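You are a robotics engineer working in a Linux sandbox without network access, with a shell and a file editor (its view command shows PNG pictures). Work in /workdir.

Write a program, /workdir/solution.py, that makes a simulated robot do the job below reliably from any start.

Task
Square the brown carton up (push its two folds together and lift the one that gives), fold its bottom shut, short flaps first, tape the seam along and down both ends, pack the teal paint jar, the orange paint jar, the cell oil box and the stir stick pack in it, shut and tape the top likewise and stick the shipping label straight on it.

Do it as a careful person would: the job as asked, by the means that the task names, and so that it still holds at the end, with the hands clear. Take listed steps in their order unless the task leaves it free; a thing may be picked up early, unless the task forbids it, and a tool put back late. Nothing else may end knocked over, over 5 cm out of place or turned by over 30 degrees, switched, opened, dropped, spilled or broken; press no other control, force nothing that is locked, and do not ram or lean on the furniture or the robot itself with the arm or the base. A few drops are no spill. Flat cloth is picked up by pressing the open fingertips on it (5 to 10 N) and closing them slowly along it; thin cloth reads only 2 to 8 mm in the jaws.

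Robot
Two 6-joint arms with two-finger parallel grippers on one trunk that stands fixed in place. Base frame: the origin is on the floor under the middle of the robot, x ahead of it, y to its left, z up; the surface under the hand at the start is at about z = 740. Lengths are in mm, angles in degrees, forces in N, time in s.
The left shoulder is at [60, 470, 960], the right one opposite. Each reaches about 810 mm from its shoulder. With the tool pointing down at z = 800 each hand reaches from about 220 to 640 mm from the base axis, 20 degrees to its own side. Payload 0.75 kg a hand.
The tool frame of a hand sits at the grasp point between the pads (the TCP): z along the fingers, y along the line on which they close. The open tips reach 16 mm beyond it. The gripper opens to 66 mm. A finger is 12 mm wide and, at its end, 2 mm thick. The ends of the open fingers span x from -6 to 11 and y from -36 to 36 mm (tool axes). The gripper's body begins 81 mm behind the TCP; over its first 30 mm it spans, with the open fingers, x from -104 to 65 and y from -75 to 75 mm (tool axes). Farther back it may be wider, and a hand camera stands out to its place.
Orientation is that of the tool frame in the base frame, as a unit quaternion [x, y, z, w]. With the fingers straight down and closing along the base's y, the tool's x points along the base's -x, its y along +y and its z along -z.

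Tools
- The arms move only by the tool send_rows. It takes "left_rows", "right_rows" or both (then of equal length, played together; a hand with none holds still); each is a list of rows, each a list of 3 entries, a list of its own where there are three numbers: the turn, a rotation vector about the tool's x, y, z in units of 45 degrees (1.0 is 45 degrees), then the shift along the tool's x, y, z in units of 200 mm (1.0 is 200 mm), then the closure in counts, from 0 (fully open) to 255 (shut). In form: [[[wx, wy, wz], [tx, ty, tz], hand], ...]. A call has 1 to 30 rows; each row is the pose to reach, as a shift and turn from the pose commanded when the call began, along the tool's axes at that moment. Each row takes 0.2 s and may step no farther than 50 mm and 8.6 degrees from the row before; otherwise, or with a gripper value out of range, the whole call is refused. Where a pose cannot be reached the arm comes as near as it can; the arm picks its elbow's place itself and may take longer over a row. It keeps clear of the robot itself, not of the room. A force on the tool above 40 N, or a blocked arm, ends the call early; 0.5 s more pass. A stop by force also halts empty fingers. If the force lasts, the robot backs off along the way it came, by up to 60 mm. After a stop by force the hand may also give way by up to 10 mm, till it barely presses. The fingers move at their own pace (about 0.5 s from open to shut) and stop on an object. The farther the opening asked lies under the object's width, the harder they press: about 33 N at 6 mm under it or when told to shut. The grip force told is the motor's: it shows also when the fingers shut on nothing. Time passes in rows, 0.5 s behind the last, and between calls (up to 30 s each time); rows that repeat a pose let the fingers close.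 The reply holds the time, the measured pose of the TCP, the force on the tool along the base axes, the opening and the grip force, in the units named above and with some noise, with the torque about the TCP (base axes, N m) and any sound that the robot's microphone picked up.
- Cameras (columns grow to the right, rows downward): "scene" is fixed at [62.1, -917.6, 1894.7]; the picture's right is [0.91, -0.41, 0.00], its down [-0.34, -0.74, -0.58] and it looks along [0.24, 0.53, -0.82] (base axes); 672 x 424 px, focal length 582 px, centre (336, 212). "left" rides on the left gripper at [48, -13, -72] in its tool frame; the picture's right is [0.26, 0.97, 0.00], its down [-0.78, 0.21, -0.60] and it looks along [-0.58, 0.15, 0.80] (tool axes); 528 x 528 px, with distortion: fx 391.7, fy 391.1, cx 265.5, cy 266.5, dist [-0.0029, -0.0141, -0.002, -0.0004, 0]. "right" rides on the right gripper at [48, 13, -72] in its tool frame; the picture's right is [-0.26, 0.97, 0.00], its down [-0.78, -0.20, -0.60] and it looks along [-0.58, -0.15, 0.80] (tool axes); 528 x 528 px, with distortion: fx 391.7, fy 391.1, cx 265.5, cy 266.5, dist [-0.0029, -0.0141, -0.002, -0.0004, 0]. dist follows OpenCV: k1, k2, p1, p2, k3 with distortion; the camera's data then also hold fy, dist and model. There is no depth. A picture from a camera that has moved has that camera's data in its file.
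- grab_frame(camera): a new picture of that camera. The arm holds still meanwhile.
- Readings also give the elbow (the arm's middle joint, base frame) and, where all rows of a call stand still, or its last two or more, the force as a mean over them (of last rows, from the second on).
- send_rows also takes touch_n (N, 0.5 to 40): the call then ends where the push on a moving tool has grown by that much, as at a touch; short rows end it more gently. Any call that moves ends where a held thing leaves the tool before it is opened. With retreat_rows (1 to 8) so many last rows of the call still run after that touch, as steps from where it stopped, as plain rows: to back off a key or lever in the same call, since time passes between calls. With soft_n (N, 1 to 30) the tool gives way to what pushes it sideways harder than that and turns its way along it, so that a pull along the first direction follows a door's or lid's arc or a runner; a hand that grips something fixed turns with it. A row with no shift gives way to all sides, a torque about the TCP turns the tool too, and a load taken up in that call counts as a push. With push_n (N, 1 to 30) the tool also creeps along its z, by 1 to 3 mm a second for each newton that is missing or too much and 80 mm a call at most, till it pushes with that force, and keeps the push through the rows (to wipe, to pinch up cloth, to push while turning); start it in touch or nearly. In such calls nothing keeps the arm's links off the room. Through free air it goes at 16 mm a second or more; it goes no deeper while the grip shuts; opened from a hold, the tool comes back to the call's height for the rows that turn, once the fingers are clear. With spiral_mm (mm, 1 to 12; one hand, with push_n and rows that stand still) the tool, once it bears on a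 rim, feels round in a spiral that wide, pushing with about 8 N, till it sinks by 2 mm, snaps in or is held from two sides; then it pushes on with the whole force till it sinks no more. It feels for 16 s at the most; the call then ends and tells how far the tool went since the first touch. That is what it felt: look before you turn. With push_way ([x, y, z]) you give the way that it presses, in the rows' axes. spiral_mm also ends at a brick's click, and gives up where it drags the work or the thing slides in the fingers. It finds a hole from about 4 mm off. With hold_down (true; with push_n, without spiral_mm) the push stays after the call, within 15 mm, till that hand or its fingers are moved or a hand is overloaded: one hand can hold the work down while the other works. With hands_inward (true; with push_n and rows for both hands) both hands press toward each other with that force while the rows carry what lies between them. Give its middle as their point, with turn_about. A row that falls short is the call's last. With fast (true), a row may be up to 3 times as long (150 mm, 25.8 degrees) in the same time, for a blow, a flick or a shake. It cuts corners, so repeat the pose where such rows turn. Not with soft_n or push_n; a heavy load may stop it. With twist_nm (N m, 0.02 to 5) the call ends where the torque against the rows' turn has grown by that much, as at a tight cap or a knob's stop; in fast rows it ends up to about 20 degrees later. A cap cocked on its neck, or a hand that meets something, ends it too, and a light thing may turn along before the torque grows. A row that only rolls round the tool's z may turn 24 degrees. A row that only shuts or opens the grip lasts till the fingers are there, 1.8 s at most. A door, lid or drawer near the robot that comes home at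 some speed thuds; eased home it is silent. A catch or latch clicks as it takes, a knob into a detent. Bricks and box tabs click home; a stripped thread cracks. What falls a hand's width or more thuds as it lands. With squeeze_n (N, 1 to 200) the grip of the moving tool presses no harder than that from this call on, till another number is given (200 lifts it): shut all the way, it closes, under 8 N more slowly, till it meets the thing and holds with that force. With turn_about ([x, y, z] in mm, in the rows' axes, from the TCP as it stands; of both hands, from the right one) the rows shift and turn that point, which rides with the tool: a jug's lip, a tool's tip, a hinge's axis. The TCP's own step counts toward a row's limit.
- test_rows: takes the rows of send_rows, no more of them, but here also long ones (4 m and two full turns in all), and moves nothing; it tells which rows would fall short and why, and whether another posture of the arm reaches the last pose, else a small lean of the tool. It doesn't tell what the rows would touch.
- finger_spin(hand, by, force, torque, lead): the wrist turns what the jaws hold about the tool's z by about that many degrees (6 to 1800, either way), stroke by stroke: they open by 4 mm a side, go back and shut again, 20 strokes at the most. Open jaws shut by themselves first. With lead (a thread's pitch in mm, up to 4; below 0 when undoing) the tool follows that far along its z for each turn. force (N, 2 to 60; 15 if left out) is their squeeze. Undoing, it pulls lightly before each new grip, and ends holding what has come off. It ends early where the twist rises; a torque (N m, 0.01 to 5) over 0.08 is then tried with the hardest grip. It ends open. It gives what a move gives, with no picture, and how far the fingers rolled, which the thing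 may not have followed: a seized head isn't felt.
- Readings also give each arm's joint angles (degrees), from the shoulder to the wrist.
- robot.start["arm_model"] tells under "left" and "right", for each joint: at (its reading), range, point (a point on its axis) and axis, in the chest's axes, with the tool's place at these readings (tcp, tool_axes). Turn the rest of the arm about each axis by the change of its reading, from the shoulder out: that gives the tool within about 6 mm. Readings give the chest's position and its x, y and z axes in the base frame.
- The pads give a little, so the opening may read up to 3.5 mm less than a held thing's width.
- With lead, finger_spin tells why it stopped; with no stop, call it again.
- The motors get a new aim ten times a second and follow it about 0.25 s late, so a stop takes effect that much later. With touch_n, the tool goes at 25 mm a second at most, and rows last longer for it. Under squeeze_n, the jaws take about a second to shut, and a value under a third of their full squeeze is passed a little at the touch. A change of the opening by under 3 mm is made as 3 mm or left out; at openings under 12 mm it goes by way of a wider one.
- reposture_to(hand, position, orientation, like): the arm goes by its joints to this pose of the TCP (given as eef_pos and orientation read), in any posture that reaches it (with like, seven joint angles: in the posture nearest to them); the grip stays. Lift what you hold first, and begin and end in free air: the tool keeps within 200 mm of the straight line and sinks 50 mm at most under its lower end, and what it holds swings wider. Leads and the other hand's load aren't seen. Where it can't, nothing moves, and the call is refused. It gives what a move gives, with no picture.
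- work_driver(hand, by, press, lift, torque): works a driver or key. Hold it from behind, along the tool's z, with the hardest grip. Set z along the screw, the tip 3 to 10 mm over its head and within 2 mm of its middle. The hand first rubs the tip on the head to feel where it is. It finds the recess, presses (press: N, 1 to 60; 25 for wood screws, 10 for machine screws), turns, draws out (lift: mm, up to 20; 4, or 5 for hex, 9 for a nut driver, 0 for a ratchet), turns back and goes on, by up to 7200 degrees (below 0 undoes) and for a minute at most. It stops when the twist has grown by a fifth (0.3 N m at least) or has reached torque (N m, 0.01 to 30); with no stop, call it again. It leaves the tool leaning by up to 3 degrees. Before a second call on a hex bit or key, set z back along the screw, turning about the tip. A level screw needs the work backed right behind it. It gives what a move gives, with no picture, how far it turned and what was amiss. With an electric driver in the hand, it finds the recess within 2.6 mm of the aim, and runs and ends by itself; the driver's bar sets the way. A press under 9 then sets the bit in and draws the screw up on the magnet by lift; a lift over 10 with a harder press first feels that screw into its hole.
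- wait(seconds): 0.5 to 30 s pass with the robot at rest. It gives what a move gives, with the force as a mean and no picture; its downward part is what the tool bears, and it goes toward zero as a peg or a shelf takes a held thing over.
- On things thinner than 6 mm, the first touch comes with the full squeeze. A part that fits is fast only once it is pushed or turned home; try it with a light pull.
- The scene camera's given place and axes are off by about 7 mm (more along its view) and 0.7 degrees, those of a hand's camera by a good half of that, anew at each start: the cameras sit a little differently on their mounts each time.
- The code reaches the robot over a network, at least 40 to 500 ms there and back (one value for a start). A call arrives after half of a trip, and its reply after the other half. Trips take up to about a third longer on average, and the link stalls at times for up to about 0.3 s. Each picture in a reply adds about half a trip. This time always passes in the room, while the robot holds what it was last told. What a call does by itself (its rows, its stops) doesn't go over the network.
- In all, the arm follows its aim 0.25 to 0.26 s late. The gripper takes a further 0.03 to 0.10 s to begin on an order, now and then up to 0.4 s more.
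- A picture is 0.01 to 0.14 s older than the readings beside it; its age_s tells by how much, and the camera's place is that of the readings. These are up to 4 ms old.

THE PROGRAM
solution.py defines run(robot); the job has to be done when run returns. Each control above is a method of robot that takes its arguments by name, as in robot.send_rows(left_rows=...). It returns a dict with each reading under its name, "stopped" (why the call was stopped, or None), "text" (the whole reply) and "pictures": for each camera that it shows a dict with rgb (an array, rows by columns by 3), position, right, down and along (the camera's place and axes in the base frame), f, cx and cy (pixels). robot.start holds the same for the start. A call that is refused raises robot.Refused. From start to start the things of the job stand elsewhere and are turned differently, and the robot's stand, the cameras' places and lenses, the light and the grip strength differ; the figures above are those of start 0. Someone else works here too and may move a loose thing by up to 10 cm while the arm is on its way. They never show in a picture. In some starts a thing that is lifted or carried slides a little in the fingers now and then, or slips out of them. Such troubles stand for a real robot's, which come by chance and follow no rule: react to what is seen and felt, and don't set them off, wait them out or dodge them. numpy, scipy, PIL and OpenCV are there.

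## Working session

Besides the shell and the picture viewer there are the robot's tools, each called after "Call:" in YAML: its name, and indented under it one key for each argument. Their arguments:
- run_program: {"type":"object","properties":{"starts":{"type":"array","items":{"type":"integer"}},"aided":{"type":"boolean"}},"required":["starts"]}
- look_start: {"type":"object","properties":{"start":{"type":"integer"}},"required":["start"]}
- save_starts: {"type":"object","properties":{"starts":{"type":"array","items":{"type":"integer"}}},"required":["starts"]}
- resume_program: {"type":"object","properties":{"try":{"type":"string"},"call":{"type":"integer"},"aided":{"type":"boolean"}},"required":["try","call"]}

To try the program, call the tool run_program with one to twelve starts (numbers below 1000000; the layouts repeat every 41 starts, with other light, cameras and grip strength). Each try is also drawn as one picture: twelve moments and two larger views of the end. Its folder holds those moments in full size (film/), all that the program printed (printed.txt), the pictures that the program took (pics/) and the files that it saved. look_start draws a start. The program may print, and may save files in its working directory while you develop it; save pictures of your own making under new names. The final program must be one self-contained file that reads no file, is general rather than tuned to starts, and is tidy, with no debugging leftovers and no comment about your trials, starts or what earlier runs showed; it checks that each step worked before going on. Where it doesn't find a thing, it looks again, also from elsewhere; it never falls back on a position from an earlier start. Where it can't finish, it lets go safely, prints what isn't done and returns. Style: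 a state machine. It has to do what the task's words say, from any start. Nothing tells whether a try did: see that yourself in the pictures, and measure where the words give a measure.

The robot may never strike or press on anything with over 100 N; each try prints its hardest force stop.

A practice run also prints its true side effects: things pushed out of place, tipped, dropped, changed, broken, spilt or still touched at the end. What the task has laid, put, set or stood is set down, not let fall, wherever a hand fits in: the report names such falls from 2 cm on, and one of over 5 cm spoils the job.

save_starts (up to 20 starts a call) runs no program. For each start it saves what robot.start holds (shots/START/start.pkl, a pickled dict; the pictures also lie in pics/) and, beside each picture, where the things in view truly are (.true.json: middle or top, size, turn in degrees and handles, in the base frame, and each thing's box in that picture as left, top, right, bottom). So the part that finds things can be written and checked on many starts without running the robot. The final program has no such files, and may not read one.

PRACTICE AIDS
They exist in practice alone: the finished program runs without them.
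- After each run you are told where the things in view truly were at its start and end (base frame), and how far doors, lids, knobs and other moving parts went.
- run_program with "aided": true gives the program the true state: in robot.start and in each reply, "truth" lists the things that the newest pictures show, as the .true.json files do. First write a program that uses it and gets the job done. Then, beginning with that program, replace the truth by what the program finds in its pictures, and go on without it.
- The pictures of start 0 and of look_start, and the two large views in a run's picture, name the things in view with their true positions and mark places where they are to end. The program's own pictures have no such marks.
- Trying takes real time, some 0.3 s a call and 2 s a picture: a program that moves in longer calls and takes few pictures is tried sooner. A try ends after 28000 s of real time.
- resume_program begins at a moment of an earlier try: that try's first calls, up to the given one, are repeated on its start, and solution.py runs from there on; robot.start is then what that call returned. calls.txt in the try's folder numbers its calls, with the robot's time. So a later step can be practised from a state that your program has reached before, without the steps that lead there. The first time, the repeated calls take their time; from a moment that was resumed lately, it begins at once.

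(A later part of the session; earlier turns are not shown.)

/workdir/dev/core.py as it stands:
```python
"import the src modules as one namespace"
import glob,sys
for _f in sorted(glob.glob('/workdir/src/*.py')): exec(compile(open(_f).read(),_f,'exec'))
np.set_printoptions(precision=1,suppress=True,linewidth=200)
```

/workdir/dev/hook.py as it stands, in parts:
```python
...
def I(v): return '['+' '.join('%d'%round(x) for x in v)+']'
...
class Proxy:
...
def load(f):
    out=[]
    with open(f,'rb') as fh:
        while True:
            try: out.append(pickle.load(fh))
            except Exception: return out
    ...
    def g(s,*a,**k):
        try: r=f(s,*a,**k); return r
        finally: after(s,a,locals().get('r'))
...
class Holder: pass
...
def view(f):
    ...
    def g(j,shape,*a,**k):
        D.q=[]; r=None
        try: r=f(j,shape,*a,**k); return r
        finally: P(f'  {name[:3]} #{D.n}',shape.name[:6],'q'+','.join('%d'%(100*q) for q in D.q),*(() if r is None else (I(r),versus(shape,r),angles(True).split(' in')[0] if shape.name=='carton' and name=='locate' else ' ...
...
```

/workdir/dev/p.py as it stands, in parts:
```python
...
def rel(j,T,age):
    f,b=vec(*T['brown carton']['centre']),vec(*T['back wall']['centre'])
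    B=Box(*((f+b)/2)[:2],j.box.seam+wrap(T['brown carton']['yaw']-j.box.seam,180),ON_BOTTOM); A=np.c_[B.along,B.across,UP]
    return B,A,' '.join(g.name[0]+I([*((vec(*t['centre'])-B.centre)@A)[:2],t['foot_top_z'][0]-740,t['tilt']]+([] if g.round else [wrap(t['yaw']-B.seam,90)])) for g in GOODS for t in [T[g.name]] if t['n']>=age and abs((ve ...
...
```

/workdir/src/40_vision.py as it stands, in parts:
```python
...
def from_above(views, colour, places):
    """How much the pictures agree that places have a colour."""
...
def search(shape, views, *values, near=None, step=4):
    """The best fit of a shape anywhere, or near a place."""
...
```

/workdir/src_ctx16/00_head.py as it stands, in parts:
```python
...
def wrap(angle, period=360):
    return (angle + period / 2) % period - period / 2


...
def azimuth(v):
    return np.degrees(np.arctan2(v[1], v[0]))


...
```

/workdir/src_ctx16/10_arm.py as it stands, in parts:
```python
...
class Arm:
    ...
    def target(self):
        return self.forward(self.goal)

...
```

```bash
cd /workdir/dev && python3 tp.py 141_ && python3 p.py 141_ && cat > la.py <<'E'
"la.py RUNGLOB: label's true angle/place on the carton at the end"
from hook import *
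from p import rel
for d in sorted(sum([glob.glob(f'/workdir/runs/{x}*') for x in sys.argv[1].split(',')],[])):
    S=list(load(d+'/states.bin'))
    out=[];arm=None;last=None
    for n,k,v in S:
        if n<750: continue
        j,_,T,_=pickle.loads(v)
        if j.state=='stick label' and j.taken and not arm:
            a=list(j.taken)[0]; arm=a.name+' off%.0f'%wrap(azimuth(a.target.R[:,2])-j.seen['label'][2])+' lerr%.1f'%wrap(j.seen['label'][2]-T['shipping label']['yaw'],90)+' berr%.1f'%wrap(j.box.seam-T['brown carton']['yaw'],90); y0=T['brown carton']['yaw']
        if j.state!=last and last in('stick label','press label'):
            B,A,_=rel(j,T,1e9); t=T['shipping label']
            out.append('ang%.1f'%wrap(t['yaw']-B.seam,90)+I((vec(*t['centre'])-B.centre)@A)+' boxturn%.1f'%wrap(B.seam-y0,90))
        last=j.state
    print(d[-3:],arm,*out)
E
python3 la.py 141_,137_,136_
```

```text
144 t[-18 44 2 8] o[-16 -28 2 9] c[-4 -33 45 7 0] s[41 21 8 1 -2] est[-2 3]
148 t[-17 47 3 6] o[-14 -28 3 5] c[-5 -35 45 5 -1] s[42 18 7 0 0] est[-2 2]
151 t[-19 46 2 6] o[-13 -31 3 5] c[-4 -33 45 5 -1] s[40 18 7 0 -2] est[-3 4]
152 t[-18 42 2 6] o[-15 -27 3 5] c[-5 -30 45 5 0] s[41 20 8 0 -1] est[-2 1]
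153 t[-17 40 2 6] o[-13 -32 3 7] c[-6 -35 45 5 1] s[40 22 8 1 0] est[-2 -2]
154 t[-16 45 2 6] o[-14 -30 2 8] c[-6 -33 45 6 -1] s[42 19 8 1 0] est[0 1]
155 t[-16 45 3 6] o[-15 -27 3 5] c[-4 -31 45 5 1] s[42 21 7 0 0] est[-2 2]
156 t[-14 43 3 6] o[-14 -29 3 5] c[-5 -32 45 5 0] s[42 20 8 0 -1] est[-1 1]
157 t[-14 47 3 6] o[-13 -31 3 5] c[-2 -33 45 5 1] s[43 19 7 0 -2] est[-1 2]
158 t[-19 43 3 8] o[-15 -28 3 9] c[-4 -33 45 6 -1] s[41 15 8 1 -2] est[-2 2]
159 t[-19 43 3 7] o[-19 -30 3 6] c[-4 -34 44 6 -2] s[41 20 7 0 0] est[-2 4]
160 t[-15 45 3 6] o[-13 -30 3 8] c[-5 -34 45 6 0] s[42 19 8 1 0] est[-1 2]
123 left off-20 lerr2.1 berr0.4 ang-3.0[1 30 0] boxturn1.0 ang-3.0[0 30 -2] boxturn1.0
124 left off-20 lerr3.3 berr-0.2 ang-5.0[-2 30 -2] boxturn1.0 ang-4.0[-2 29 -2] boxturn1.0
125 left off-20 lerr2.3 berr-0.1 ang-3.0[1 32 0] boxturn0.0 ang-3.0[1 32 -2] boxturn0.0
126 left off-20 lerr1.7 berr-0.5 ang-3.0[1 29 0] boxturn0.0 ang-3.0[1 29 -2] boxturn0.0
127 left off-20 lerr1.3 berr-0.7 ang-2.0[1 31 0] boxturn0.0 ang-2.0[1 31 -2] boxturn0.0
129 left off-20 lerr1.3 berr-0.9 ang-3.0[2 30 0] boxturn0.0 ang-3.0[2 30 -2] boxturn0.0
130 left off-20 lerr1.9 berr0.0 ang-2.0[-2 30 0] boxturn0.0 ang-2.0[-2 30 -2] boxturn0.0
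131 left off-20 lerr1.7 berr-0.3 ang-3.0[2 29 -2] boxturn0.0 ang-3.0[2 29 -2] boxturn0.0
132 left off-40 lerr-3.6 berr-0.8 ang2.0[2 37 -2] boxturn0.0 ang2.0[2 37 -2] boxturn0.0
133 left off-20 lerr1.4 berr-0.1 ang-2.0[2 33 -2] boxturn0.0 ang-2.0[2 33 -2] boxturn0.0
134 left off-20 lerr0.8 berr-0.1 ang-2.0[0 34 0] boxturn0.0 ang-2.0[0 33 -2] boxturn0.0
135 left off-40 lerr0.7 berr0.1 ang-3.0[-1 34 -2] boxturn0.0 ang-3.0[-1 34 -2] boxturn0.0
124 left off-20 lerr3.4 berr-0.6 ang-4.0[1 29 0] boxturn0.0 ang-4.0[1 29 -2] boxturn0.0
136 left off-20 lerr2.6 berr-1.2 ang-4.0[0 30 0] boxturn0.0 ang-4.0[0 30 -2] boxturn0.0
137 left off-20 lerr1.0 berr-0.4 ang-2.0[3 32 0] boxturn0.0 ang-2.0[3 32 -2] boxturn0.0
138 left off-20 lerr2.1 berr-0.8 ang-2.0[0 31 -2] boxturn0.0 ang-2.0[0 30 -2] boxturn0.0
139 left off-20 lerr2.5 berr-0.6 ang-3.0[1 32 -2] boxturn0.0 ang-3.0[1 32 -2] boxturn0.0
141 left off-20 lerr1.2 berr-1.0 ang-2.0[-1 36 0] boxturn0.0 ang-2.0[-1 36 -2] boxturn0.0
142 left off-40 lerr0.1 berr0.5 ang-1.0[1 38 -2] boxturn0.0 ang-1.0[1 38 -2] boxturn0.0
144 None
145 left off-30 lerr-1.4 berr-0.5 ang0.0[-4 36 0] boxturn0.0 ang0.0[-3 37 -2] boxturn0.0
146 left off-30 lerr-0.2 berr-0.4 ang0.0[0 36 -2] boxturn0.0 ang0.0[0 36 -2] boxturn0.0
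148 left off-30 lerr-0.0 berr-0.3 ang-2.0[4 31 -2] boxturn0.0 ang-2.0[4 31 -2] boxturn0.0
149 left off-40 lerr-0.8 berr-0.7 ang-2.0[2 32 -2] boxturn0.0 ang-2.0[2 32 -2] boxturn0.0
144 left off-20 lerr3.8 berr-0.4 ang-4.0[-1 32 -2] boxturn-1.0 ang-4.0[-1 32 -2] boxturn-1.0
148 left off-30 lerr-2.8 berr0.0 ang-1.0[1 34 -2] boxturn1.0 ang-1.0[1 34 -2] boxturn1.0
151 left off-20 lerr3.2 berr-0.8 ang-4.0[0 31 0] boxturn0.0 ang-4.0[0 31 -2] boxturn0.0
152 left off-20 lerr1.2 berr-1.1 ang-3.0[1 31 -2] boxturn0.0 ang-3.0[1 31 -2] boxturn0.0
153 left off-20 lerr1.4 berr-1.4 ang-3.0[1 31 0] boxturn0.0 ang-3.0[1 31 -2] boxturn0.0
154 left off-30 lerr0.5 berr-0.5 ang-2.0[3 33 -2] boxturn0.0 ang-2.0[3 33 -2] boxturn0.0
155 left off-20 lerr3.0 berr-1.5 ang-6.0[3 28 0] boxturn0.0 ang-6.0[3 28 -2] boxturn0.0
156 left off-20 lerr1.7 berr-0.4 ang-2.0[0 31 0] boxturn0.0 ang-2.0[0 31 -2] boxturn0.0
157 left off-30 lerr3.4 berr0.3 ang-5.0[0 31 -2] boxturn0.0 ang-5.0[0 31 -2] boxturn0.0
158 left off-20 lerr2.0 berr-0.0 ang-2.0[4 32 0] boxturn0.0 ang-2.0[3 32 -2] boxturn0.0
159 left off-20 lerr2.5 berr-0.5 ang-3.0[0 34 0] boxturn-1.0 ang-3.0[0 34 -2] boxturn-1.0
160 left off-30 lerr0.8 berr0.1 ang-3.0[1 31 -2] boxturn1.0 ang-3.0[1 31 -2] boxturn1.0
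```

View /workdir/dev/a.png

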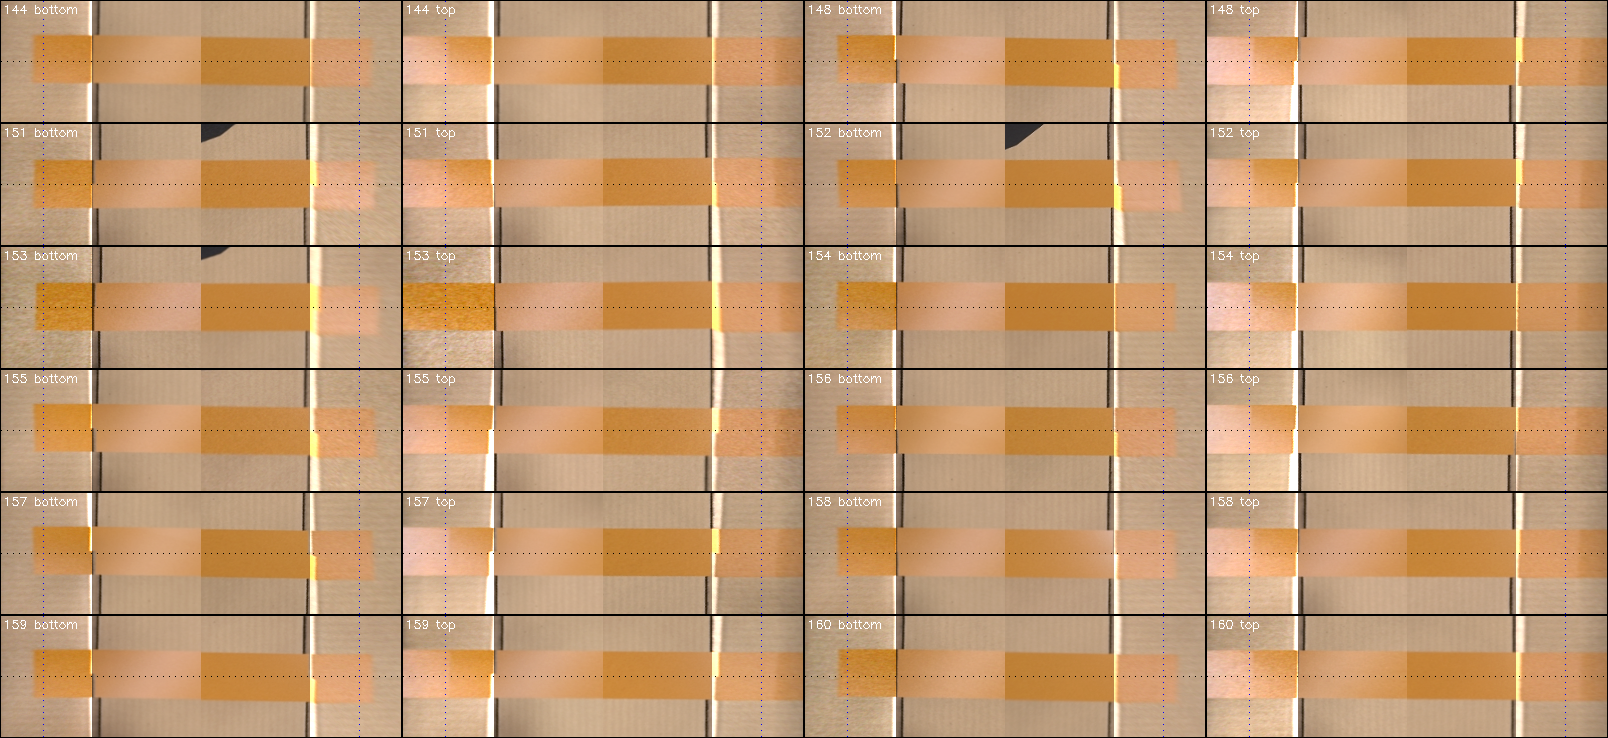

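```bash
cd /workdir/dev && sed -n 1,140p hook.py
```

```text
"dev only: logging, truth, resume"
import sys,glob,json,pickle,os; sys.path.insert(0,'/workdir/dev')
from core import *
import core
class D: yaw=0; n=0; T={}; verbose=True; log={}; job=None; moved=()
def P(*a):
    with open('log.txt','a') as f: print(*a,file=f)
def I(v): return '['+' '.join('%d'%round(x) for x in v)+']'
def key(r): return (r.get('t'),tuple(r['left_eef_pos']),tuple(r['right_eef_pos']))
def truth(r):
    for t in r.get('truth') or []:
        if not t.get('fixed'):
            t['fixed']=1
            for k in('centre','top'):
                if k in t: t[k]=list(rot_z(D.yaw)@t[k])
            if 'yaw' in t: t['yaw']+=D.yaw
        t['n']=D.n; D.T[t['name'].replace('brown carton ','')]=t
def angles(full=False):
    T={n:t for n,t in D.T.items() if t['n']==D.n}
    g=lambda n:('%d'%T[n]['now'] if n in T else '-')
    w=[T[n]['now'] if n!='back wall' else 180-T[n]['now'] for n in ('left wall','right wall','back wall') if n in T]
    o='W'+('%d'%w[0] if w else '-')
    for e in ('bottom','top')[:1+(full or getattr(D,'top',False))]:
        s=','.join(g(f'{a} {e} flap') for a in ('left','right','front','back'))
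        if s.strip('0,-'): o+=' '+e[0].upper()+':'+s
    if 'inside' in T and (full or getattr(D,'inside',False)): o+=' in'+I(T['inside']['top']+[T['inside']['yaw']])
    return o
class Proxy:
    def __init__(s,robot): s._r=robot; s.start=robot.start; s.Refused=robot.Refused
    def __getattr__(s,name):
        f=getattr(s._r,name)
        def call(**kw):
            r=f(**kw)
            if name=='test_rows': return r
            D.n+=1; truth(r)
            if name=='grab_frame':
                c=kw['camera']; pic=r['pictures'][c]; D.last=f'L{D.n:03d}_{c}'
            if r.get('heard'): P('    heard',D.n,r['heard'])
            if 'out of reach' in r.get('text',''): P('    SHORT',D.n,[l[:200] for l in r['text'].split('\n') if 'out of reach' in l])
            if r.get('stopped'): P('    STOPPED',D.n,r['stopped'][:100])
            return r
        return call
Rig.__getstate__=lambda s:{k:v for k,v in s.__dict__.items() if k not in('robot','reply')}
def save(rig):
    D.log[key(rig.reply)]=pickle.dumps((D.job,D.n,D.T,{k:v for k,v in rig.reply.items() if k!='pictures'}))
    with open('states.bin','ab') as f: pickle.dump((D.n,key(rig.reply),D.log[key(rig.reply)]),f)
def load(f):
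    out=[]
    with open(f,'rb') as fh:
        while True:
            try: out.append(pickle.load(fh))
            except Exception: return out
def wrapm(name,after):
    f=getattr(Rig,name)
    def g(s,*a,**k):
        try: r=f(s,*a,**k); return r
        finally: after(s,a,locals().get('r'))
    setattr(Rig,name,g)
def dry(): return getattr(D,"dry",False)
def after_play(s,a,r):
    save(s); D.played=D.n
    if D.verbose: P(f'#{D.n}',' '.join(f"{m.name[0]} {I(m.tips)} e{I(m.tips-m.target.at((0,0,16)))} F{I(m.force)} g{m.gap:.0f}" for m in a[0]),angles())
def after_look(s,a,v):
    if v is None: return
    cv2.imwrite(D.last+'.png',v.rgb[:,:,::-1]); d=dict(v.__dict__); d.pop('rgb'); d['arm']=v.arm and v.arm.name; d['truth']=[t for t in D.T.values() if t['n']==D.n]; d['arms']=[(m.q,m.gap) for m in s.arms]; d['state']=getattr(D.job,'state',None)
    pickle.dump(d,open(D.last+'.pkl','wb'))
wrapm('play',after_play); wrapm('wait',lambda s,a,r:save(s)); wrapm('look',after_look)
class Holder: pass
def begin(robot,make=None):
    "the job object: new, or restored from the moment that is resumed"
    px=Proxy(robot); r=robot.start
    if r['t']>0:
        best=(1e9,None,None); k0=key(r)
        for f in sorted(glob.glob('/workdir/runs/*/states.bin'),reverse=True)[:80]:
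            for n,k,v in load(f):
                d=abs(k[0]-k0[0])*2+np.abs(vec(*k[1],*k[2])-vec(*k0[1],*k0[2])).sum()
                if d<best[0]-1e-6 or (f==best[1] and abs(d-best[0])<1e-6): best=(d,f,v)
            if best[0]<1e-6: break
        D.job,D.n,D.T,_=pickle.loads(best[2])
        px.start=dict(r,pictures=pickle.load(open('/workdir/shots/0/start.pkl','rb'))['pictures'])
        if not isinstance(D.job,Job):
            old=D.job.rig; D.job=Job(px); D.job.rig=old; D.job.left,D.job.right=old.arms
        for k,v in Job(px).__dict__.items(): D.job.__dict__.setdefault(k,v)
        for a in D.job.rig.arms:
            for k,v in Arm(a.name).__dict__.items(): a.__dict__.setdefault(k,v)
        D.job.rig.robot=px; D.job.rig.take(r); P('resumed from',best[1],D.n,'dist %.1f'%best[0])
    elif make: D.job=make(px)
    else: D.job=Job(px)
    truth(r); return D.job
def view(f):
    "a saved look"
    f=f[:-4] if f[-4]=='.' else f; v=View.__new__(View); v.__dict__.update(pickle.load(open(f+'.pkl','rb'))); v.rgb=np.ascontiguousarray(cv2.imread(f+'.png')[:,:,::-1]); v.file=f
    if hasattr(v,'dist'): v.rgb=cv2.undistort(v.rgb,v.lens,v.dist)
    v.arm=v.arm and Arm(v.arm)
    if hasattr(v,'mount'):
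        v.told=v.mount
        if v.arm: v.model=Arm(v.arm.name); v.model.mount=v.mount
    return v
core.P=P
def _print(*a):
    import traceback; e=sys.exc_info()[2]
    P('! TROUBLE',D.n,*a,[f.filename.split('/')[-1][:2]+':%d'%f.lineno for f in traceback.extract_tb(e) if 'src' in f.filename][1:5] if e else '')
core.print=_print
def tlook(job):
    v=D.verbose; job.rig.look(); return D.T
def wall_angle():
    c=[(t['n'],t['now'] if n!='back wall' else 180-t['now']) for n,t in D.T.items() if n in('left wall','right wall','back wall')]
    return max(c)[1]
def parts(): P('    ',{k.replace(' wall',''):I(v['centre']) for k,v in D.T.items() if 'wall' in k and v['n']>=D.n-1})
def flaps(e='bottom'): return [D.T[f'{a} {e} flap']['now'] for a in ('left','right','front','back')]
def gunlog():
    j=D.job; t=D.T.get('red tape gun'); R=j.right
    if not t or t['n']!=D.n or not R.held: return ''
    hd=rot_z(D.yaw)@vec(*t['handles'][0]); d=unit(vec(*t['centre'])-hd); G0=R.pose.R@GRIP.R.T
    gz=unit(G0[:,2]-d*(d@G0[:,2])); G=np.c_[d,np.cross(gz,d),gz]@rot_z(-10.2); r=hd+G@ROLLER; b=j.box; A=np.c_[b.along,b.across,UP]
    return ' roller'+I((r-b.centre)@A)+' e%.0f'%np.degrees(np.arctan2(-G[2,0],-G[:,0]@b.along))+' turn%s'%rotvec(G0.T@G)[1:].round(1)+' bite'+I((R.pose.p-hd)@G)+' F'+I(R.force@A)+' g%.1f'%R.gap
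def after_play2(s,a,r):
    if getattr(D,'gun',0): P(f'#{D.n}',gunlog(),' '.join(f"{m.name[0]} e{I((m.tips-m.target.at((0,0,16)))@np.c_[D.job.box.along,D.job.box.across,UP])}" for m in a[0]),angles())
wrapm('play',after_play2)
def why(arm,poses):
    m=Arm.margin; Arm.margin=lambda s,q:0
    qs=[(arm.postures(p) or [np.zeros(6)])[0] for p in poses]; Arm.margin=m
    for k in range(6): P('!',arm.name[0],'q%d'%(k+1),I(np.array(qs)[:,k]))
core.why=why
def goodslog():
    b=D.job.box; P('   ',[(g.name[:4],I((vec(*t['centre'])-b.centre)@np.c_[b.along,b.across]),t['foot_top_z'][0],t['tilt'],round(t['yaw'])) for g in GOODS for t in [D.T[g.name]] if t['n']>D.n-3 and t['centre'][1]<30],angles())

def true_values(shape,v):
    n=shape.name; T=D.T
    try:
        if n in('flat carton','opened carton'):
            t=T['inside']; return [*(vec(*t['top'])+rot_z(t['yaw'])@vec(75,44.5,0))[:2],t['yaw'],wall_angle()][:len(v)]
        if n=='carton':
            t=T['inside']; assert t['n']>D.n-6; W=wall_angle(); u=heading(t['yaw']); bot=D.job.box.top>TABLE+150; nn=np.cross(UP,u)*(1 if bot else -1)
            c=vec(*t['top'])+75*cos(W)*u+75*(sin(W)-1)*nn
            return [*c[:2],t['yaw']]
        t=T[{'label':'shipping label','tape gun':'red tape gun'}.get(n,n)]
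        return [*(t['handles'][0] if 'gun' in n else t['centre'])[:2],t['yaw']+90*('oil' in n or 'label' in n)]
    except Exception: return None
def versus(shape,v):
```

```bash
cd /workdir/dev && sed -n 140,200p hook.py | cut -c1-260; grep -n -A22 '== stick label' ../runs/141_start155/log.txt | cut -c1-170
```

```text
def versus(shape,v):
    t=true_values(shape,v)
    if t is None: return ''
    d=vec(*v[:len(t)])-t; d[2]=wrap(d[2],90 if shape is BOARD else shape.period); d[:2]-=getattr(D.job,'dshift',0); return 'd'+I(d)
fit0=core.fit
def fit1(*a,**k): r=fit0(*a,**k); D.q.append(r.quality); return r
core.fit=fit1; D.q=[]
def wrapj(name):
    f=getattr(Job,name)
    def g(j,shape,*a,**k):
        D.q=[]; r=None
        try: r=f(j,shape,*a,**k); return r
        finally: P(f'  {name[:3]} #{D.n}',shape.name[:6],'q'+','.join('%d'%(100*q) for q in D.q),*(() if r is None else (I(r),versus(shape,r),angles(True).split(' in')[0] if shape.name=='carton' and name=='locate' else '')))
    setattr(Job,name,g)
wrapj('locate'); wrapj('confirm')
adj0=core.adjust
def adj1(v):
    r=adj0(v)
    P('  cal agree %.2f sd %.2f'%(r[2],r[1][[9,10,27,28]].max()),'level',levelling(r[3])[2:5].round(1)); return r
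core.adjust=adj1
def steps(job,first,last=None):
    s=first; tr=Counter()
    while s:
        job.state=s; save(job.rig); P(f'== {s} @{getattr(D,"played",D.n)}'); nxt=step(job,s,tr)
        if s=='survey' and D.T and nxt not in(s,None):
            sh=[FLAT,BOARD,LABEL]+[good_shape(g,8) for g in GOODS]; job.dshift=np.mean([job.seen[x.name][:2]-true_values(x,[0]*3)[:2] for x in sh],0); P('  shift',I(job.dshift),'spot',I(job.spot))
        if s.startswith(('pack','fold top s')) and D.T and not dry(): job.rig.look(job.right); goodslog()
        if s==last or tr[s]>=getattr(D,'tries',9): break
        s=nxt
    if not s: let_go(job)
    job.rig.wait(); P('END',D.n)
def looks(run,n,k=3,back=5):
    import re
    return [view(f) for f in [f for f in sorted(glob.glob(f'/workdir/runs/{run}*/L*.png')) if n-back<=int(re.search(r'L(\d+)',f)[1])<=n][-k:]]
def overlay(V,shape,val,out='/workdir/dev/a.png',scale=1):
    ims=[]
    for v in V:
        im=v.rgb[:,:,::-1].copy(); parts=placed(shape,val); w,_=outline(v,parts)
        for p in v.pixels(w@np.vstack(parts)): cv2.circle(im,tuple(np.rint(p*8).astype(int)),6,(0,255,0),-1,shift=3)
        ims.append(cv2.resize(im,None,fx=scale*528/im.shape[0],fy=scale*528/im.shape[0],interpolation=cv2.INTER_AREA))
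    cv2.imwrite(out,np.hstack(ims))

ra0=core.roll_along
sg0=core.sight_gun
def sg1(job):
    D.q=[]; g=None
    try: g=sg0(job); return g
    finally:
        b=job.box; A=np.c_[b.along,b.across,UP]
        P('   sight',D.n,'q'+','.join('%d'%(100*q) for q in D.q),*(() if g is None else ('tilt %.1f'%rotvec(g.R@GRIP.R.T)[1],I(g.p-GRIP.p),'roller',I((job.right.pose.at(g.local(ROLLER))-b.centre-vec(*getattr(job,'dshift',(0,0)),0))@A))),'true',gunlog()[:45])
core.sight_gun=sg1
def ra1(job,grip,way):
    ra0(job,grip,way)
    if len(way)>1: P('   gun',D.n,gunlog(),angles())
core.roll_along=ra1
753:== stick label @837
754-#839 l [243 32 1109] e[-1 0 -1] F[-4 10 -8] g66 W88 T:91,92,90,90
755-#841 r [217 -223 1108] e[1 0 -1] F[3 5 5] g66 W88 T:91,92,90,90
756-  loc #843 carton q68 [351 -109 140 -6 87 88]  W88 T:91,92,90,90
757-#844 l [375 468 1114] e[0 -1 0] F[6 0 4] g66 W88 T:91,92,90,90
758-#845 r [350 -109 947] e[-1 0 1] F[-5 -6 -1] g0 W88 T:91,92,90,90
759-#846 r [350 -109 858] e[-1 0 0] F[1 0 2] g0 W88 T:91,92,90,90
760-#847 r [348 -112 845] e[-3 -3 -2] F[0 0 20] g0 W88 T:91,92,90,90
761-#848 r [348 -112 845] e[-3 -3 -2] F[-1 4 19] g0 W88 T:91,92,90,90
762-#849 r [355 -165 845] e[1 -5 -2] F[3 10 7] g0 W88 T:91,92,90,90
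763-#850 r [355 -166 845] e[1 -6 -2] F[4 3 8] g0 W88 T:91,92,90,90
764-#851 r [354 -159 947] e[0 1 1] F[1 1 -4] g0 W88 T:91,92,90,90
765-#852 l [232 28 1075] e[1 3 -1] F[-4 9 -4] g66 W88 T:91,92,90,90
766-#854 r [211 -266 1107] e[1 -2 -2] F[3 4 3] g66 W88 T:91,92,90,90
767-  loc #856 carton q65 [359 -162 140 -5 88 89]  W88 T:91,92,90,90
768-#857 r [379 -469 1105] e[0 0 -4] F[0 0 3] g66 W88 T:91,92,90,90
769-#858 l [484 158 988] e[-1 -1 3] F[-1 1 1] g66 W88 T:91,92,90,90
770-  loc #860 label q91 [580 118 -7] d[0 1 0] 
771-#861 l [504 125 874] e[-1 1 1] F[2 -1 4] g24 W88 T:91,92,90,90
772-  con #863 label q80 [580 118 -7] d[0 1 0] 
773-#864 l [507 123 814] e[-2 -1 0] F[-4 4 5] g24 W88 T:91,92,90,90
774-#865 l [510 123 815] e[0 -1 2] F[-5 5 5] g24 W88 T:91,92,90,90
775-#866 l [540 121 813] e[1 1 0] F[-7 5 3] g24 W88 T:91,92,90,90
```

```bash
cd /workdir/dev && ls -d ../runs/1[2-4]* | sed 's/.*runs\///' | awk -F_start '{a[$1]=a[$1]" "$2} END{for(k in a) print k":"a[k]}' | sort | tail -20; df -h /workdir | tail -1
```

```text
122: 109 115 116 82 84 86 87 92 95 99
123: 107 110 114 118 85 88 92 93 97 99
124: 93
125: 110
126: 93
127: 110
128: 93
129: 100 101 103 105 108 110 111 91 96 98
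130: 105
131: 105
132: 117 121
133: 117 119 121 122 128 140 143 147 150 161
134: 150
135: 121
136: 123 124 125 126 127 129 130 131 132 133 134 135
137: 124 136 137 138 139 141 142 144 145 146 148 149
138: 145
139: 146
140: 144
141: 144 148 151 152 153 154 155 156 157 158 159 160
/dev/vda        252G   16G   66G  20% /
```

```bash
cd /workdir/dev && python3 la.py 133_,135_,129_,123_,122_ 2>&1 | cut -c1-110
```

```text
109 None
Traceback (most recent call last):
  File "/workdir/dev/la.py", line 11, in <module>
    a=list(j.taken)[0]; arm=a.name+' off%.0f'%wrap(azimuth(a.target.R[:,2])-j.seen['label'][2])+' lerr%.1f'%wr
                                                           ^^^^^^^^
  File "/workdir/src/10_arm.py", line 159, in target
    return self.forward(self.goal)
           ~~~~~~~~~~~~^^^^^^^^^^^
  File "/workdir/src/10_arm.py", line 82, in forward
    return self.links(q)[2]
           ~~~~~~~~~~^^^
  File "/workdir/src/10_arm.py", line 68, in links
    shoulder = self.stand.at(self.shoulder)
               ^^^^^^^^^^
AttributeError: 'Arm' object has no attribute 'stand'
```

```bash
cd /workdir/dev && python3 la.py 133_,135_,132_ 2>&1 | cut -c1-110;  python3 la.py 129_ 2>&1 | cut -c1-110 | head -12
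```

```text
Traceback (most recent call last):
  File "/workdir/dev/la.py", line 5, in <module>
    S=list(load(d+'/states.bin'))
           ~~~~^^^^^^^^^^^^^^^^^
  File "/workdir/dev/hook.py", line 49, in load
    with open(f,'rb') as fh:
         ~~~~^^^^^^^^
FileNotFoundError: [Errno 2] No such file or directory: '/workdir/runs/132_start117/states.bin'
100 left off-20 lerr1.2 berr-1.1 ang-3.0[0 31 -2] boxturn0.0 ang-3.0[1 31 -2] boxturn0.0
101 left off-40 lerr-1.1 berr0.2 ang-1.0[1 34 -2] boxturn1.0 ang-1.0[1 34 -2] boxturn1.0
103 left off-20 lerr3.9 berr-0.1 ang-4.0[0 30 0] boxturn0.0 ang-4.0[0 30 -2] boxturn0.0
105 left off-30 lerr2.1 berr0.4 ang-1.0[61 50 40] boxturn0.0
108 left off-40 lerr-0.5 berr-0.2 ang-1.0[0 30 -2] boxturn1.0 ang-1.0[0 30 -2] boxturn1.0
110 left off-20 lerr2.1 berr-0.9 ang-3.0[0 30 -2] boxturn0.0 ang-3.0[0 29 -2] boxturn0.0
111 left off-20 lerr1.4 berr-1.9 ang-4.0[-2 31 0] boxturn0.0 ang-4.0[-2 31 -2] boxturn0.0
t91 left off-40 lerr-0.6 berr-0.6 ang0.0[1 32 0] boxturn1.0 ang0.0[1 32 -2] boxturn1.0
t96 None
t98 left off-20 lerr1.5 berr-0.1 ang-2.0[0 32 -2] boxturn0.0 ang-2.0[-1 33 -2] boxturn0.0
```

```bash
cd /workdir/dev && python3 la.py 133_,135_ 2>&1 | cut -c1-110
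```

```text
117 left off-20 lerr2.1 berr-0.1 ang-3.0[1 29 0] boxturn0.0 ang-3.0[1 29 -2] boxturn0.0
119 left off-30 lerr0.7 berr0.2 ang0.0[3 32 0] boxturn0.0 ang0.0[3 32 -2] boxturn0.0
121 right off-30 lerr2.5 berr0.5 ang-3.0[-1 34 -2] boxturn0.0 ang-3.0[-1 34 -2] boxturn0.0
122 left off-20 lerr2.8 berr0.6 ang-2.0[1 33 -2] boxturn0.0 ang-2.0[1 33 -2] boxturn0.0
128 right off-30 lerr2.3 berr0.0 ang-4.0[-2 36 -2] boxturn1.0 ang-4.0[-2 36 -2] boxturn1.0
140 right off-30 lerr2.6 berr-0.5 ang-4.0[-5 34 0] boxturn0.0 ang-4.0[-5 34 -2] boxturn0.0
143 right off-40 lerr2.8 berr-0.9 ang-5.0[-5 34 -2] boxturn0.0 ang-4.0[-4 33 -2] boxturn-1.0
147 right off-30 lerr3.7 berr0.5 ang-3.0[-2 35 -2] boxturn0.0 ang-3.0[-2 35 -2] boxturn0.0
150 left off-40 lerr1.1 berr-0.3 ang-3.0[4 35 -2] boxturn0.0 ang-3.0[4 35 -2] boxturn0.0
161 right off-40 lerr1.8 berr0.0 ang-3.0[-2 34 -2] boxturn1.0 ang-3.0[-2 34 -2] boxturn1.0
121 None
```

```bash
cd /workdir && cp -r src src_ctx17 && cat dev/dry2.py | cut -c1-240; cat dev/ed.py
```

```text
#!/usr/bin/env python3
# usage: dry2.py [-u STATE] layouts... : kinematic run of the whole state machine with ideal vision; prints failures and small clearances
import os; os.environ['OMP_NUM_THREADS']=os.environ['OPENBLAS_NUM_THREADS']='1'
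import sys,json,pickle,traceback; sys.path.insert(0,'/workdir/dev')
from core import *
import core
import layouts
SITES=json.load(open('/workdir/dev/sites.json')); R0=pickle.load(open('/workdir/shots/0/start.pkl','rb'))
class G: pass
class Fake:
    class Refused(Exception): pass
    def __init__(s): s.start=R0; s.r=dict(R0,stopped=None,heard=None,text='')
    def send_rows(s,**kw):
        G.calls+=1
        for a in G.job.rig.arms:
            h=a.name; q=a.goal; p=a.forward(q)
            s.r[h+'_eef_pos']=p.p.tolist(); s.r[h+'_orientation']=Rotation.from_matrix(p.R).as_quat().tolist(); s.r[h+'_joint angles']=np.insert(q,2,0).tolist(); s.r[h+'_ft_force']=[0,0,0]; s.r[h+'_finger_gap']=66*(1-a.grip/255)
        return s.r
    def reposture_to(s,**kw): return s.r
    def wait(s,**kw): return s.r
def note(k,v,lim):
    if v<lim:
        fr=[x for x in traceback.extract_stack() if '/src/7' in x.filename or '/src/68' in x.filename]
        k=(f'{fr[-1].name[:9]}{fr[-1].lineno}' if fr else G.state,k); G.low[k]=min(G.low.get(k,99),v)
def boxdist(pts,pose,lo,hi):
    l=pose.local(pts); return np.maximum(vec(*lo)-l,l-vec(*hi)).max(1).min()
DENSE=np.vstack([HAND_POINTS,[(x,y,z) for x in(-22,22) for y in(-37,0,37) for z in(-81,-111)],[(-65,y,-81) for y in(-25,25)]]); DENSE=DENSE[DENSE[:,2]<0]
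def points(a,q):
    g=33*(1-a.grip/255)+2; ax,pt,tool=a.links(q)
    return tool.at(np.vstack([DENSE,[(0,y*(g+t),z) for y in(-1,1) for z,t in((16,0),(-30,14))],*a.held])),np.linspace(pt[2],pt[3],6)
def gundist(p): return min(boxdist(p,frame(G.job.seen['tape gun']),*b) for b in(((-61,-12,0),(77,12,51)),((85,-28,0),(177,78,63)),((177,-47,0),(248,25,63))))
GUNS=json.load(open('/workdir/dev/guns.json'))
play0=Rig.play
def play(s,paths,*a,**k):
    j=G.job
    for i in range(len(next(iter(paths.values())))):
        P={m:points(m,paths[m][i] if m in paths else m.goal) for m in s.arms}
        (pl,fl),(pr,fr)=P.values(); d=lambda a,b:norm(a[:,None]-b,axis=2).min()
        note('arms',min(d(pl,pr),d(pl,fr)-30,d(fl,pr)-30),14)
        for m in paths:
            p=P[m][0]; n=m.name[0]
            note(n+'plat',PLATFORM.clearance(p),6); note(n+'table',p[:len(DENSE),2].min()-TABLE,6)
            note(n+'joint',m.margin(paths[m][i]),3.5); note(n+'elbow',paths[m][i][2]-CRANK,14)
            if 'label' not in G.state: note(n+'label',boxdist(p,frame(j.seen['label']),(-57,-59,0),(86,59,76)),8)
            if not any(w in G.state for w in('pack','clear','top','label','restore')): note(n+'goods',boxdist(p,frame(j.seen[BOARD.name]),(-88,-88,0),(88,88,50)),4)
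            if not any(w in G.state for w in('tape',)): note(n+'gun',gundist(p),20)
    if j.box and 'tape' not in G.state: note('boxgun',j.box.block.clearance(frame(j.seen['tape gun'],37).at(GUN_OUTLINE)),20)
    return play0(s,paths,*a,**k)
Rig.play=play; Rig.look=lambda s,arm=None:setattr(G,'pics',G.pics+1)
core.fit=lambda shape,guess,views,*a:Fit(1+(shape.name=='carton' and 'tape' in G.state and guess[-1]>80 and any(f.line.startswith('require(min') for f in traceback.extract_stack())),np.array(guess,float))
core.feel_table=lambda rig,arm,pose:(rig.go(arm,pose),pose)[1]; core.start_fold=lambda rig,a,b,u:(rig.move(a,b),rig.move(a.shifted(12*u),b.shifted(8*UP-12*u)))
core.require=lambda ok,msg:None
core.shows_tape=lambda *a:True; core.table_edge=lambda v:G.edge; core.slits=lambda v,f,a:-a
core.search=lambda shape,views,*v,**k:Fit(1,G.true[shape.name].copy())
core.from_above=lambda views,colour,places:np.ones(np.shape(places)[:-1])
loc0=Job.locate
def loc(j,shape,guess,*a,**k):
    if os.environ.get('V') and G.state=='bring carton': G.path+=' '+str(np.rint(guess).astype(int))
    return loc0(j,shape,guess,*a,**k)
Job.locate=loc
def one(s):
    G.path=str(np.rint(SITES[s]['flat']).astype(int)) if os.environ.get('V') else ''
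    T=layouts.layout(s); S=SITES[s]; G.edge=max(S['e']+12,228); G.calls=G.pics=0; G.low={}
    t=T.get('red tape gun') or dict(handles=[[358,-620,777]],yaw=0)
    G.true={'flat carton':vec(*S['flat']),'order board':vec(*S['board'],5),'label':vec(*S['label']),'tape gun':vec(*GUNS.get(str(s),[G.edge+130,min(-540,placed(FLAT,vec(*S['flat']))[1][:,1].min()-205),0]))}
    for g,p in zip(GOODS,((-50,55),(50,55),(-65,-45),(38,-45))): G.true[g.name]=vec(*frame(S['board']).at((*p,0))[:2],S['board'][2]+90*('oil' in g.name))
    j=G.job=Job(Fake()); j.seen=dict(G.true); err=''
    for a in j.rig.arms: a.goal=a.q=PARK; a.sent=a.command(PARK)
    G.state='survey'
    while G.state and G.state!=UNTIL:
        try: STATES[G.state].action(j)
        except Exception as e: err=f'FAIL {G.state}: {e!r} '+str([(f.filename.split('/')[-1][:2],f.lineno) for f in traceback.extract_tb(e.__traceback__)][1:4]); break
        G.state=STATES[G.state].then
    return f'{s} x{j.spot[0]:.0f} c{G.calls} p{G.pics} '+' '.join(f"{a}:{b}={v:.0f}" for (a,b),v in G.low.items())+' '+err+G.path
if __name__=='__main__':
    a=sys.argv[1:]; UNTIL=None
    if a[:1]==['-u']: UNTIL=a[1]; a=a[2:]
    import multiprocessing as mp
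    with mp.Pool(2) as p:
        for l in p.imap(one,[int(x) for x in a] or range(41)): print(l,flush=True)
def sub(f,a,b,n=1):
    import glob
    f=glob.glob(f'/workdir/src/{f}*')[0] if '/' not in f else f
    s=open(f).read(); assert a in s,(f,a); open(f,'w').write(s.replace(a,b,n))
def put(f,name,text):
    "replace the top-level def/class `name` (or method 'Class.name') by text"
    import glob,ast
    f=glob.glob(f'/workdir/src/{f}*')[0] if '/' not in f else f
    s=open(f).read(); body=ast.parse(s).body
    for part in name.split('.'):
        node=[n for n in body if getattr(n,'name',None)==part][0]; body=node.body
    L=s.split('\n'); a=min([node.lineno]+[d.lineno for d in node.decorator_list])-1; b=node.end_lineno
    if not text.strip():
        while b<len(L)-1 and not L[b].strip(): b+=1
    open(f,'w').write('\n'.join(L[:a]+(text.strip('\n').split('\n') if text.strip() else [])+L[b:]))
```

```bash
cd /workdir/dev && cat > ip.py <<'E'
"ip.py RUNGLOB: colour shares at the goods' places after each packing step"
from hook import *
import re
ims=[]
for d in sorted(sum([glob.glob(f'/workdir/runs/{x}*') for x in sys.argv[1].split(',')],[])):
    fs=sorted(glob.glob(d+'/L*right.pkl'),key=lambda f:int(re.search(r'L(\d+)',f)[1])); S={n:v for n,k,v in load(d+'/states.bin')}
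    st=[pickle.load(open(f,'rb'))['state'] for f in fs]; out=[]
    for state in [s for s in STATES if s.startswith('pack')]:
        ff=[f for f,s in zip(fs,st) if s==state]
        if not ff: continue
        f=ff[-1]; n=int(re.search(r'L(\d+)',f)[1])
        if n-1 not in S: continue
        box=pickle.loads(S[n-1])[0].box; v=view(f); ims.append(v.rgb[::2,::2,::-1])
        s,nn=np.mgrid[-70:71:4,-72:73:4]
        pts=box.at(s[...,None],nn[...,None],-55)
        out.append(I([100*from_above([v],g.colour,pts).mean() for g in GOODS]))
    print(d[-3:],*out)
cv2.imwrite('a.png',np.vstack([np.hstack(ims[i:i+4]) for i in (0,4,8)]))
E
python3 ip.py 141_,137_,136_,133_
```

```text
117 [2 3 0 0] [0 7 0 0] [0 2 4 0] [6 4 0 1]
119 [1 3 0 0] [0 6 0 0] [0 3 4 0] [5 4 0 1]
121 [3 3 0 0] [0 5 0 0] [0 1 5 0] [6 4 0 2]
122 [1 2 0 0] [0 4 0 0] [0 1 5 0] [5 3 0 1]
128 [2 2 0 0] [0 3 0 0] [0 1 5 0] [5 2 0 1]
140 [2 1 0 0] [0 4 0 0] [0 1 5 0] [5 1 0 1]
143 [1 1 0 0] [0 2 0 0] [0 0 4 0] [5 0 0 0]
147 [1 2 0 0] [0 4 0 0] [0 2 4 0] [5 2 0 1]
150 [1 2 0 0] [0 2 0 0] [0 0 4 0] [4 3 0 1]
161 [3 4 0 0] [0 3 0 0] [0 1 6 0] [7 4 0 2]
123 [3 2 0 0] [0 3 0 0] [0 0 6 0] [6 3 0 2]
124 [1 2 0 0] [0 3 0 0] [0 1 4 0] [5 3 0 1]
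125 [2 3 0 0] [0 4 0 0] [0 1 4 0] [5 2 0 1]
126 [0 2 0 0] [0 0 0 0] [0 0 3 0] [4 3 0 0]
127 [1 1 0 0] [0 0 0 0] [0 0 4 0] [4 1 0 0]
129 [1 1 0 0] [0 2 0 0] [0 1 4 0] [4 1 0 1]
130 [3 2 0 0] [0 7 0 0] [0 2 6 0] [8 4 0 2]
131 [2 2 0 0] [0 2 0 0] [0 1 4 0] [6 3 0 1]
132 [2 1 0 0] [0 1 0 0] [0 0 5 0] [6 1 0 1]
133 [2 2 0 0] [0 5 0 0] [0 2 5 0] [6 2 0 1]
134 [1 3 0 0] [0 3 0 0] [0 1 4 0] [5 4 0 1]
135 [1 2 0 0] [0 4 0 0] [0 1 4 0] [5 3 0 0]
124 [2 2 0 0] [0 2 0 0] [0 1 4 0] [5 3 0 1]
136 [1 1 0 0] [0 1 0 0] [0 0 4 0] [4 1 0 1]
137 [2 1 0 0] [0 3 0 0] [0 0 6 0] [6 2 0 2]
138 [3 2 0 0] [0 3 0 0] [0 0 6 0] [7 2 0 2]
139 [2 1 0 0] [0 1 0 0] [0 0 5 0] [6 1 0 2]
141 [1 0 0 0] [0 1 0 0] [0 0 4 0] [5 0 0 1]
142 [1 0 0 0] [0 1 0 0] [0 0 5 0] [6 1 0 1]
144 [2 2 0 0] [0 5 0 0] [0 2 4 0] [0 0 0 0]
145 [3 2 0 0] [0 2 0 0] [0 0 6 0] [7 3 0 2]
146 [3 3 0 0] [0 7 0 0] [0 2 5 0] [7 3 0 2]
148 [0 2 0 0] [0 1 0 0] [0 0 3 0] [2 3 0 1]
149 [2 2 0 0] [0 5 0 0] [0 1 4 0] [5 3 0 1]
144 [1 2 0 0] [0 4 0 0] [0 1 4 0] [5 3 0 1]
148 [1 2 0 0] [0 0 0 0] [0 0 4 0] [5 2 0 1]
151 [2 0 0 1] [0 1 0 1] [0 0 4 0] [6 0 0 2]
152 [2 0 0 0] [0 1 0 0] [0 0 6 0] [6 0 0 2]
153 [1 0 0 0] [0 1 0 0] [0 0 3 0] [3 0 0 1]
154 [2 3 0 0] [0 5 0 0] [0 1 6 0] [6 4 0 1]
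155 [3 0 0 0] [0 1 0 0] [0 0 6 0] [7 0 0 2]
156 [1 1 0 0] [0 5 0 0] [0 1 4 0] [4 1 0 1]
157 [3 2 0 0] [0 6 0 0] [0 2 5 0] [7 2 0 2]
158 [2 2 0 0] [0 2 0 0] [0 0 4 0] [6 4 0 1]
159 [2 1 0 0] [0 1 0 0] [0 0 4 0] [5 2 0 1]
160 [2 2 0 0] [0 4 0 0] [0 1 5 0] [5 2 0 1]
```

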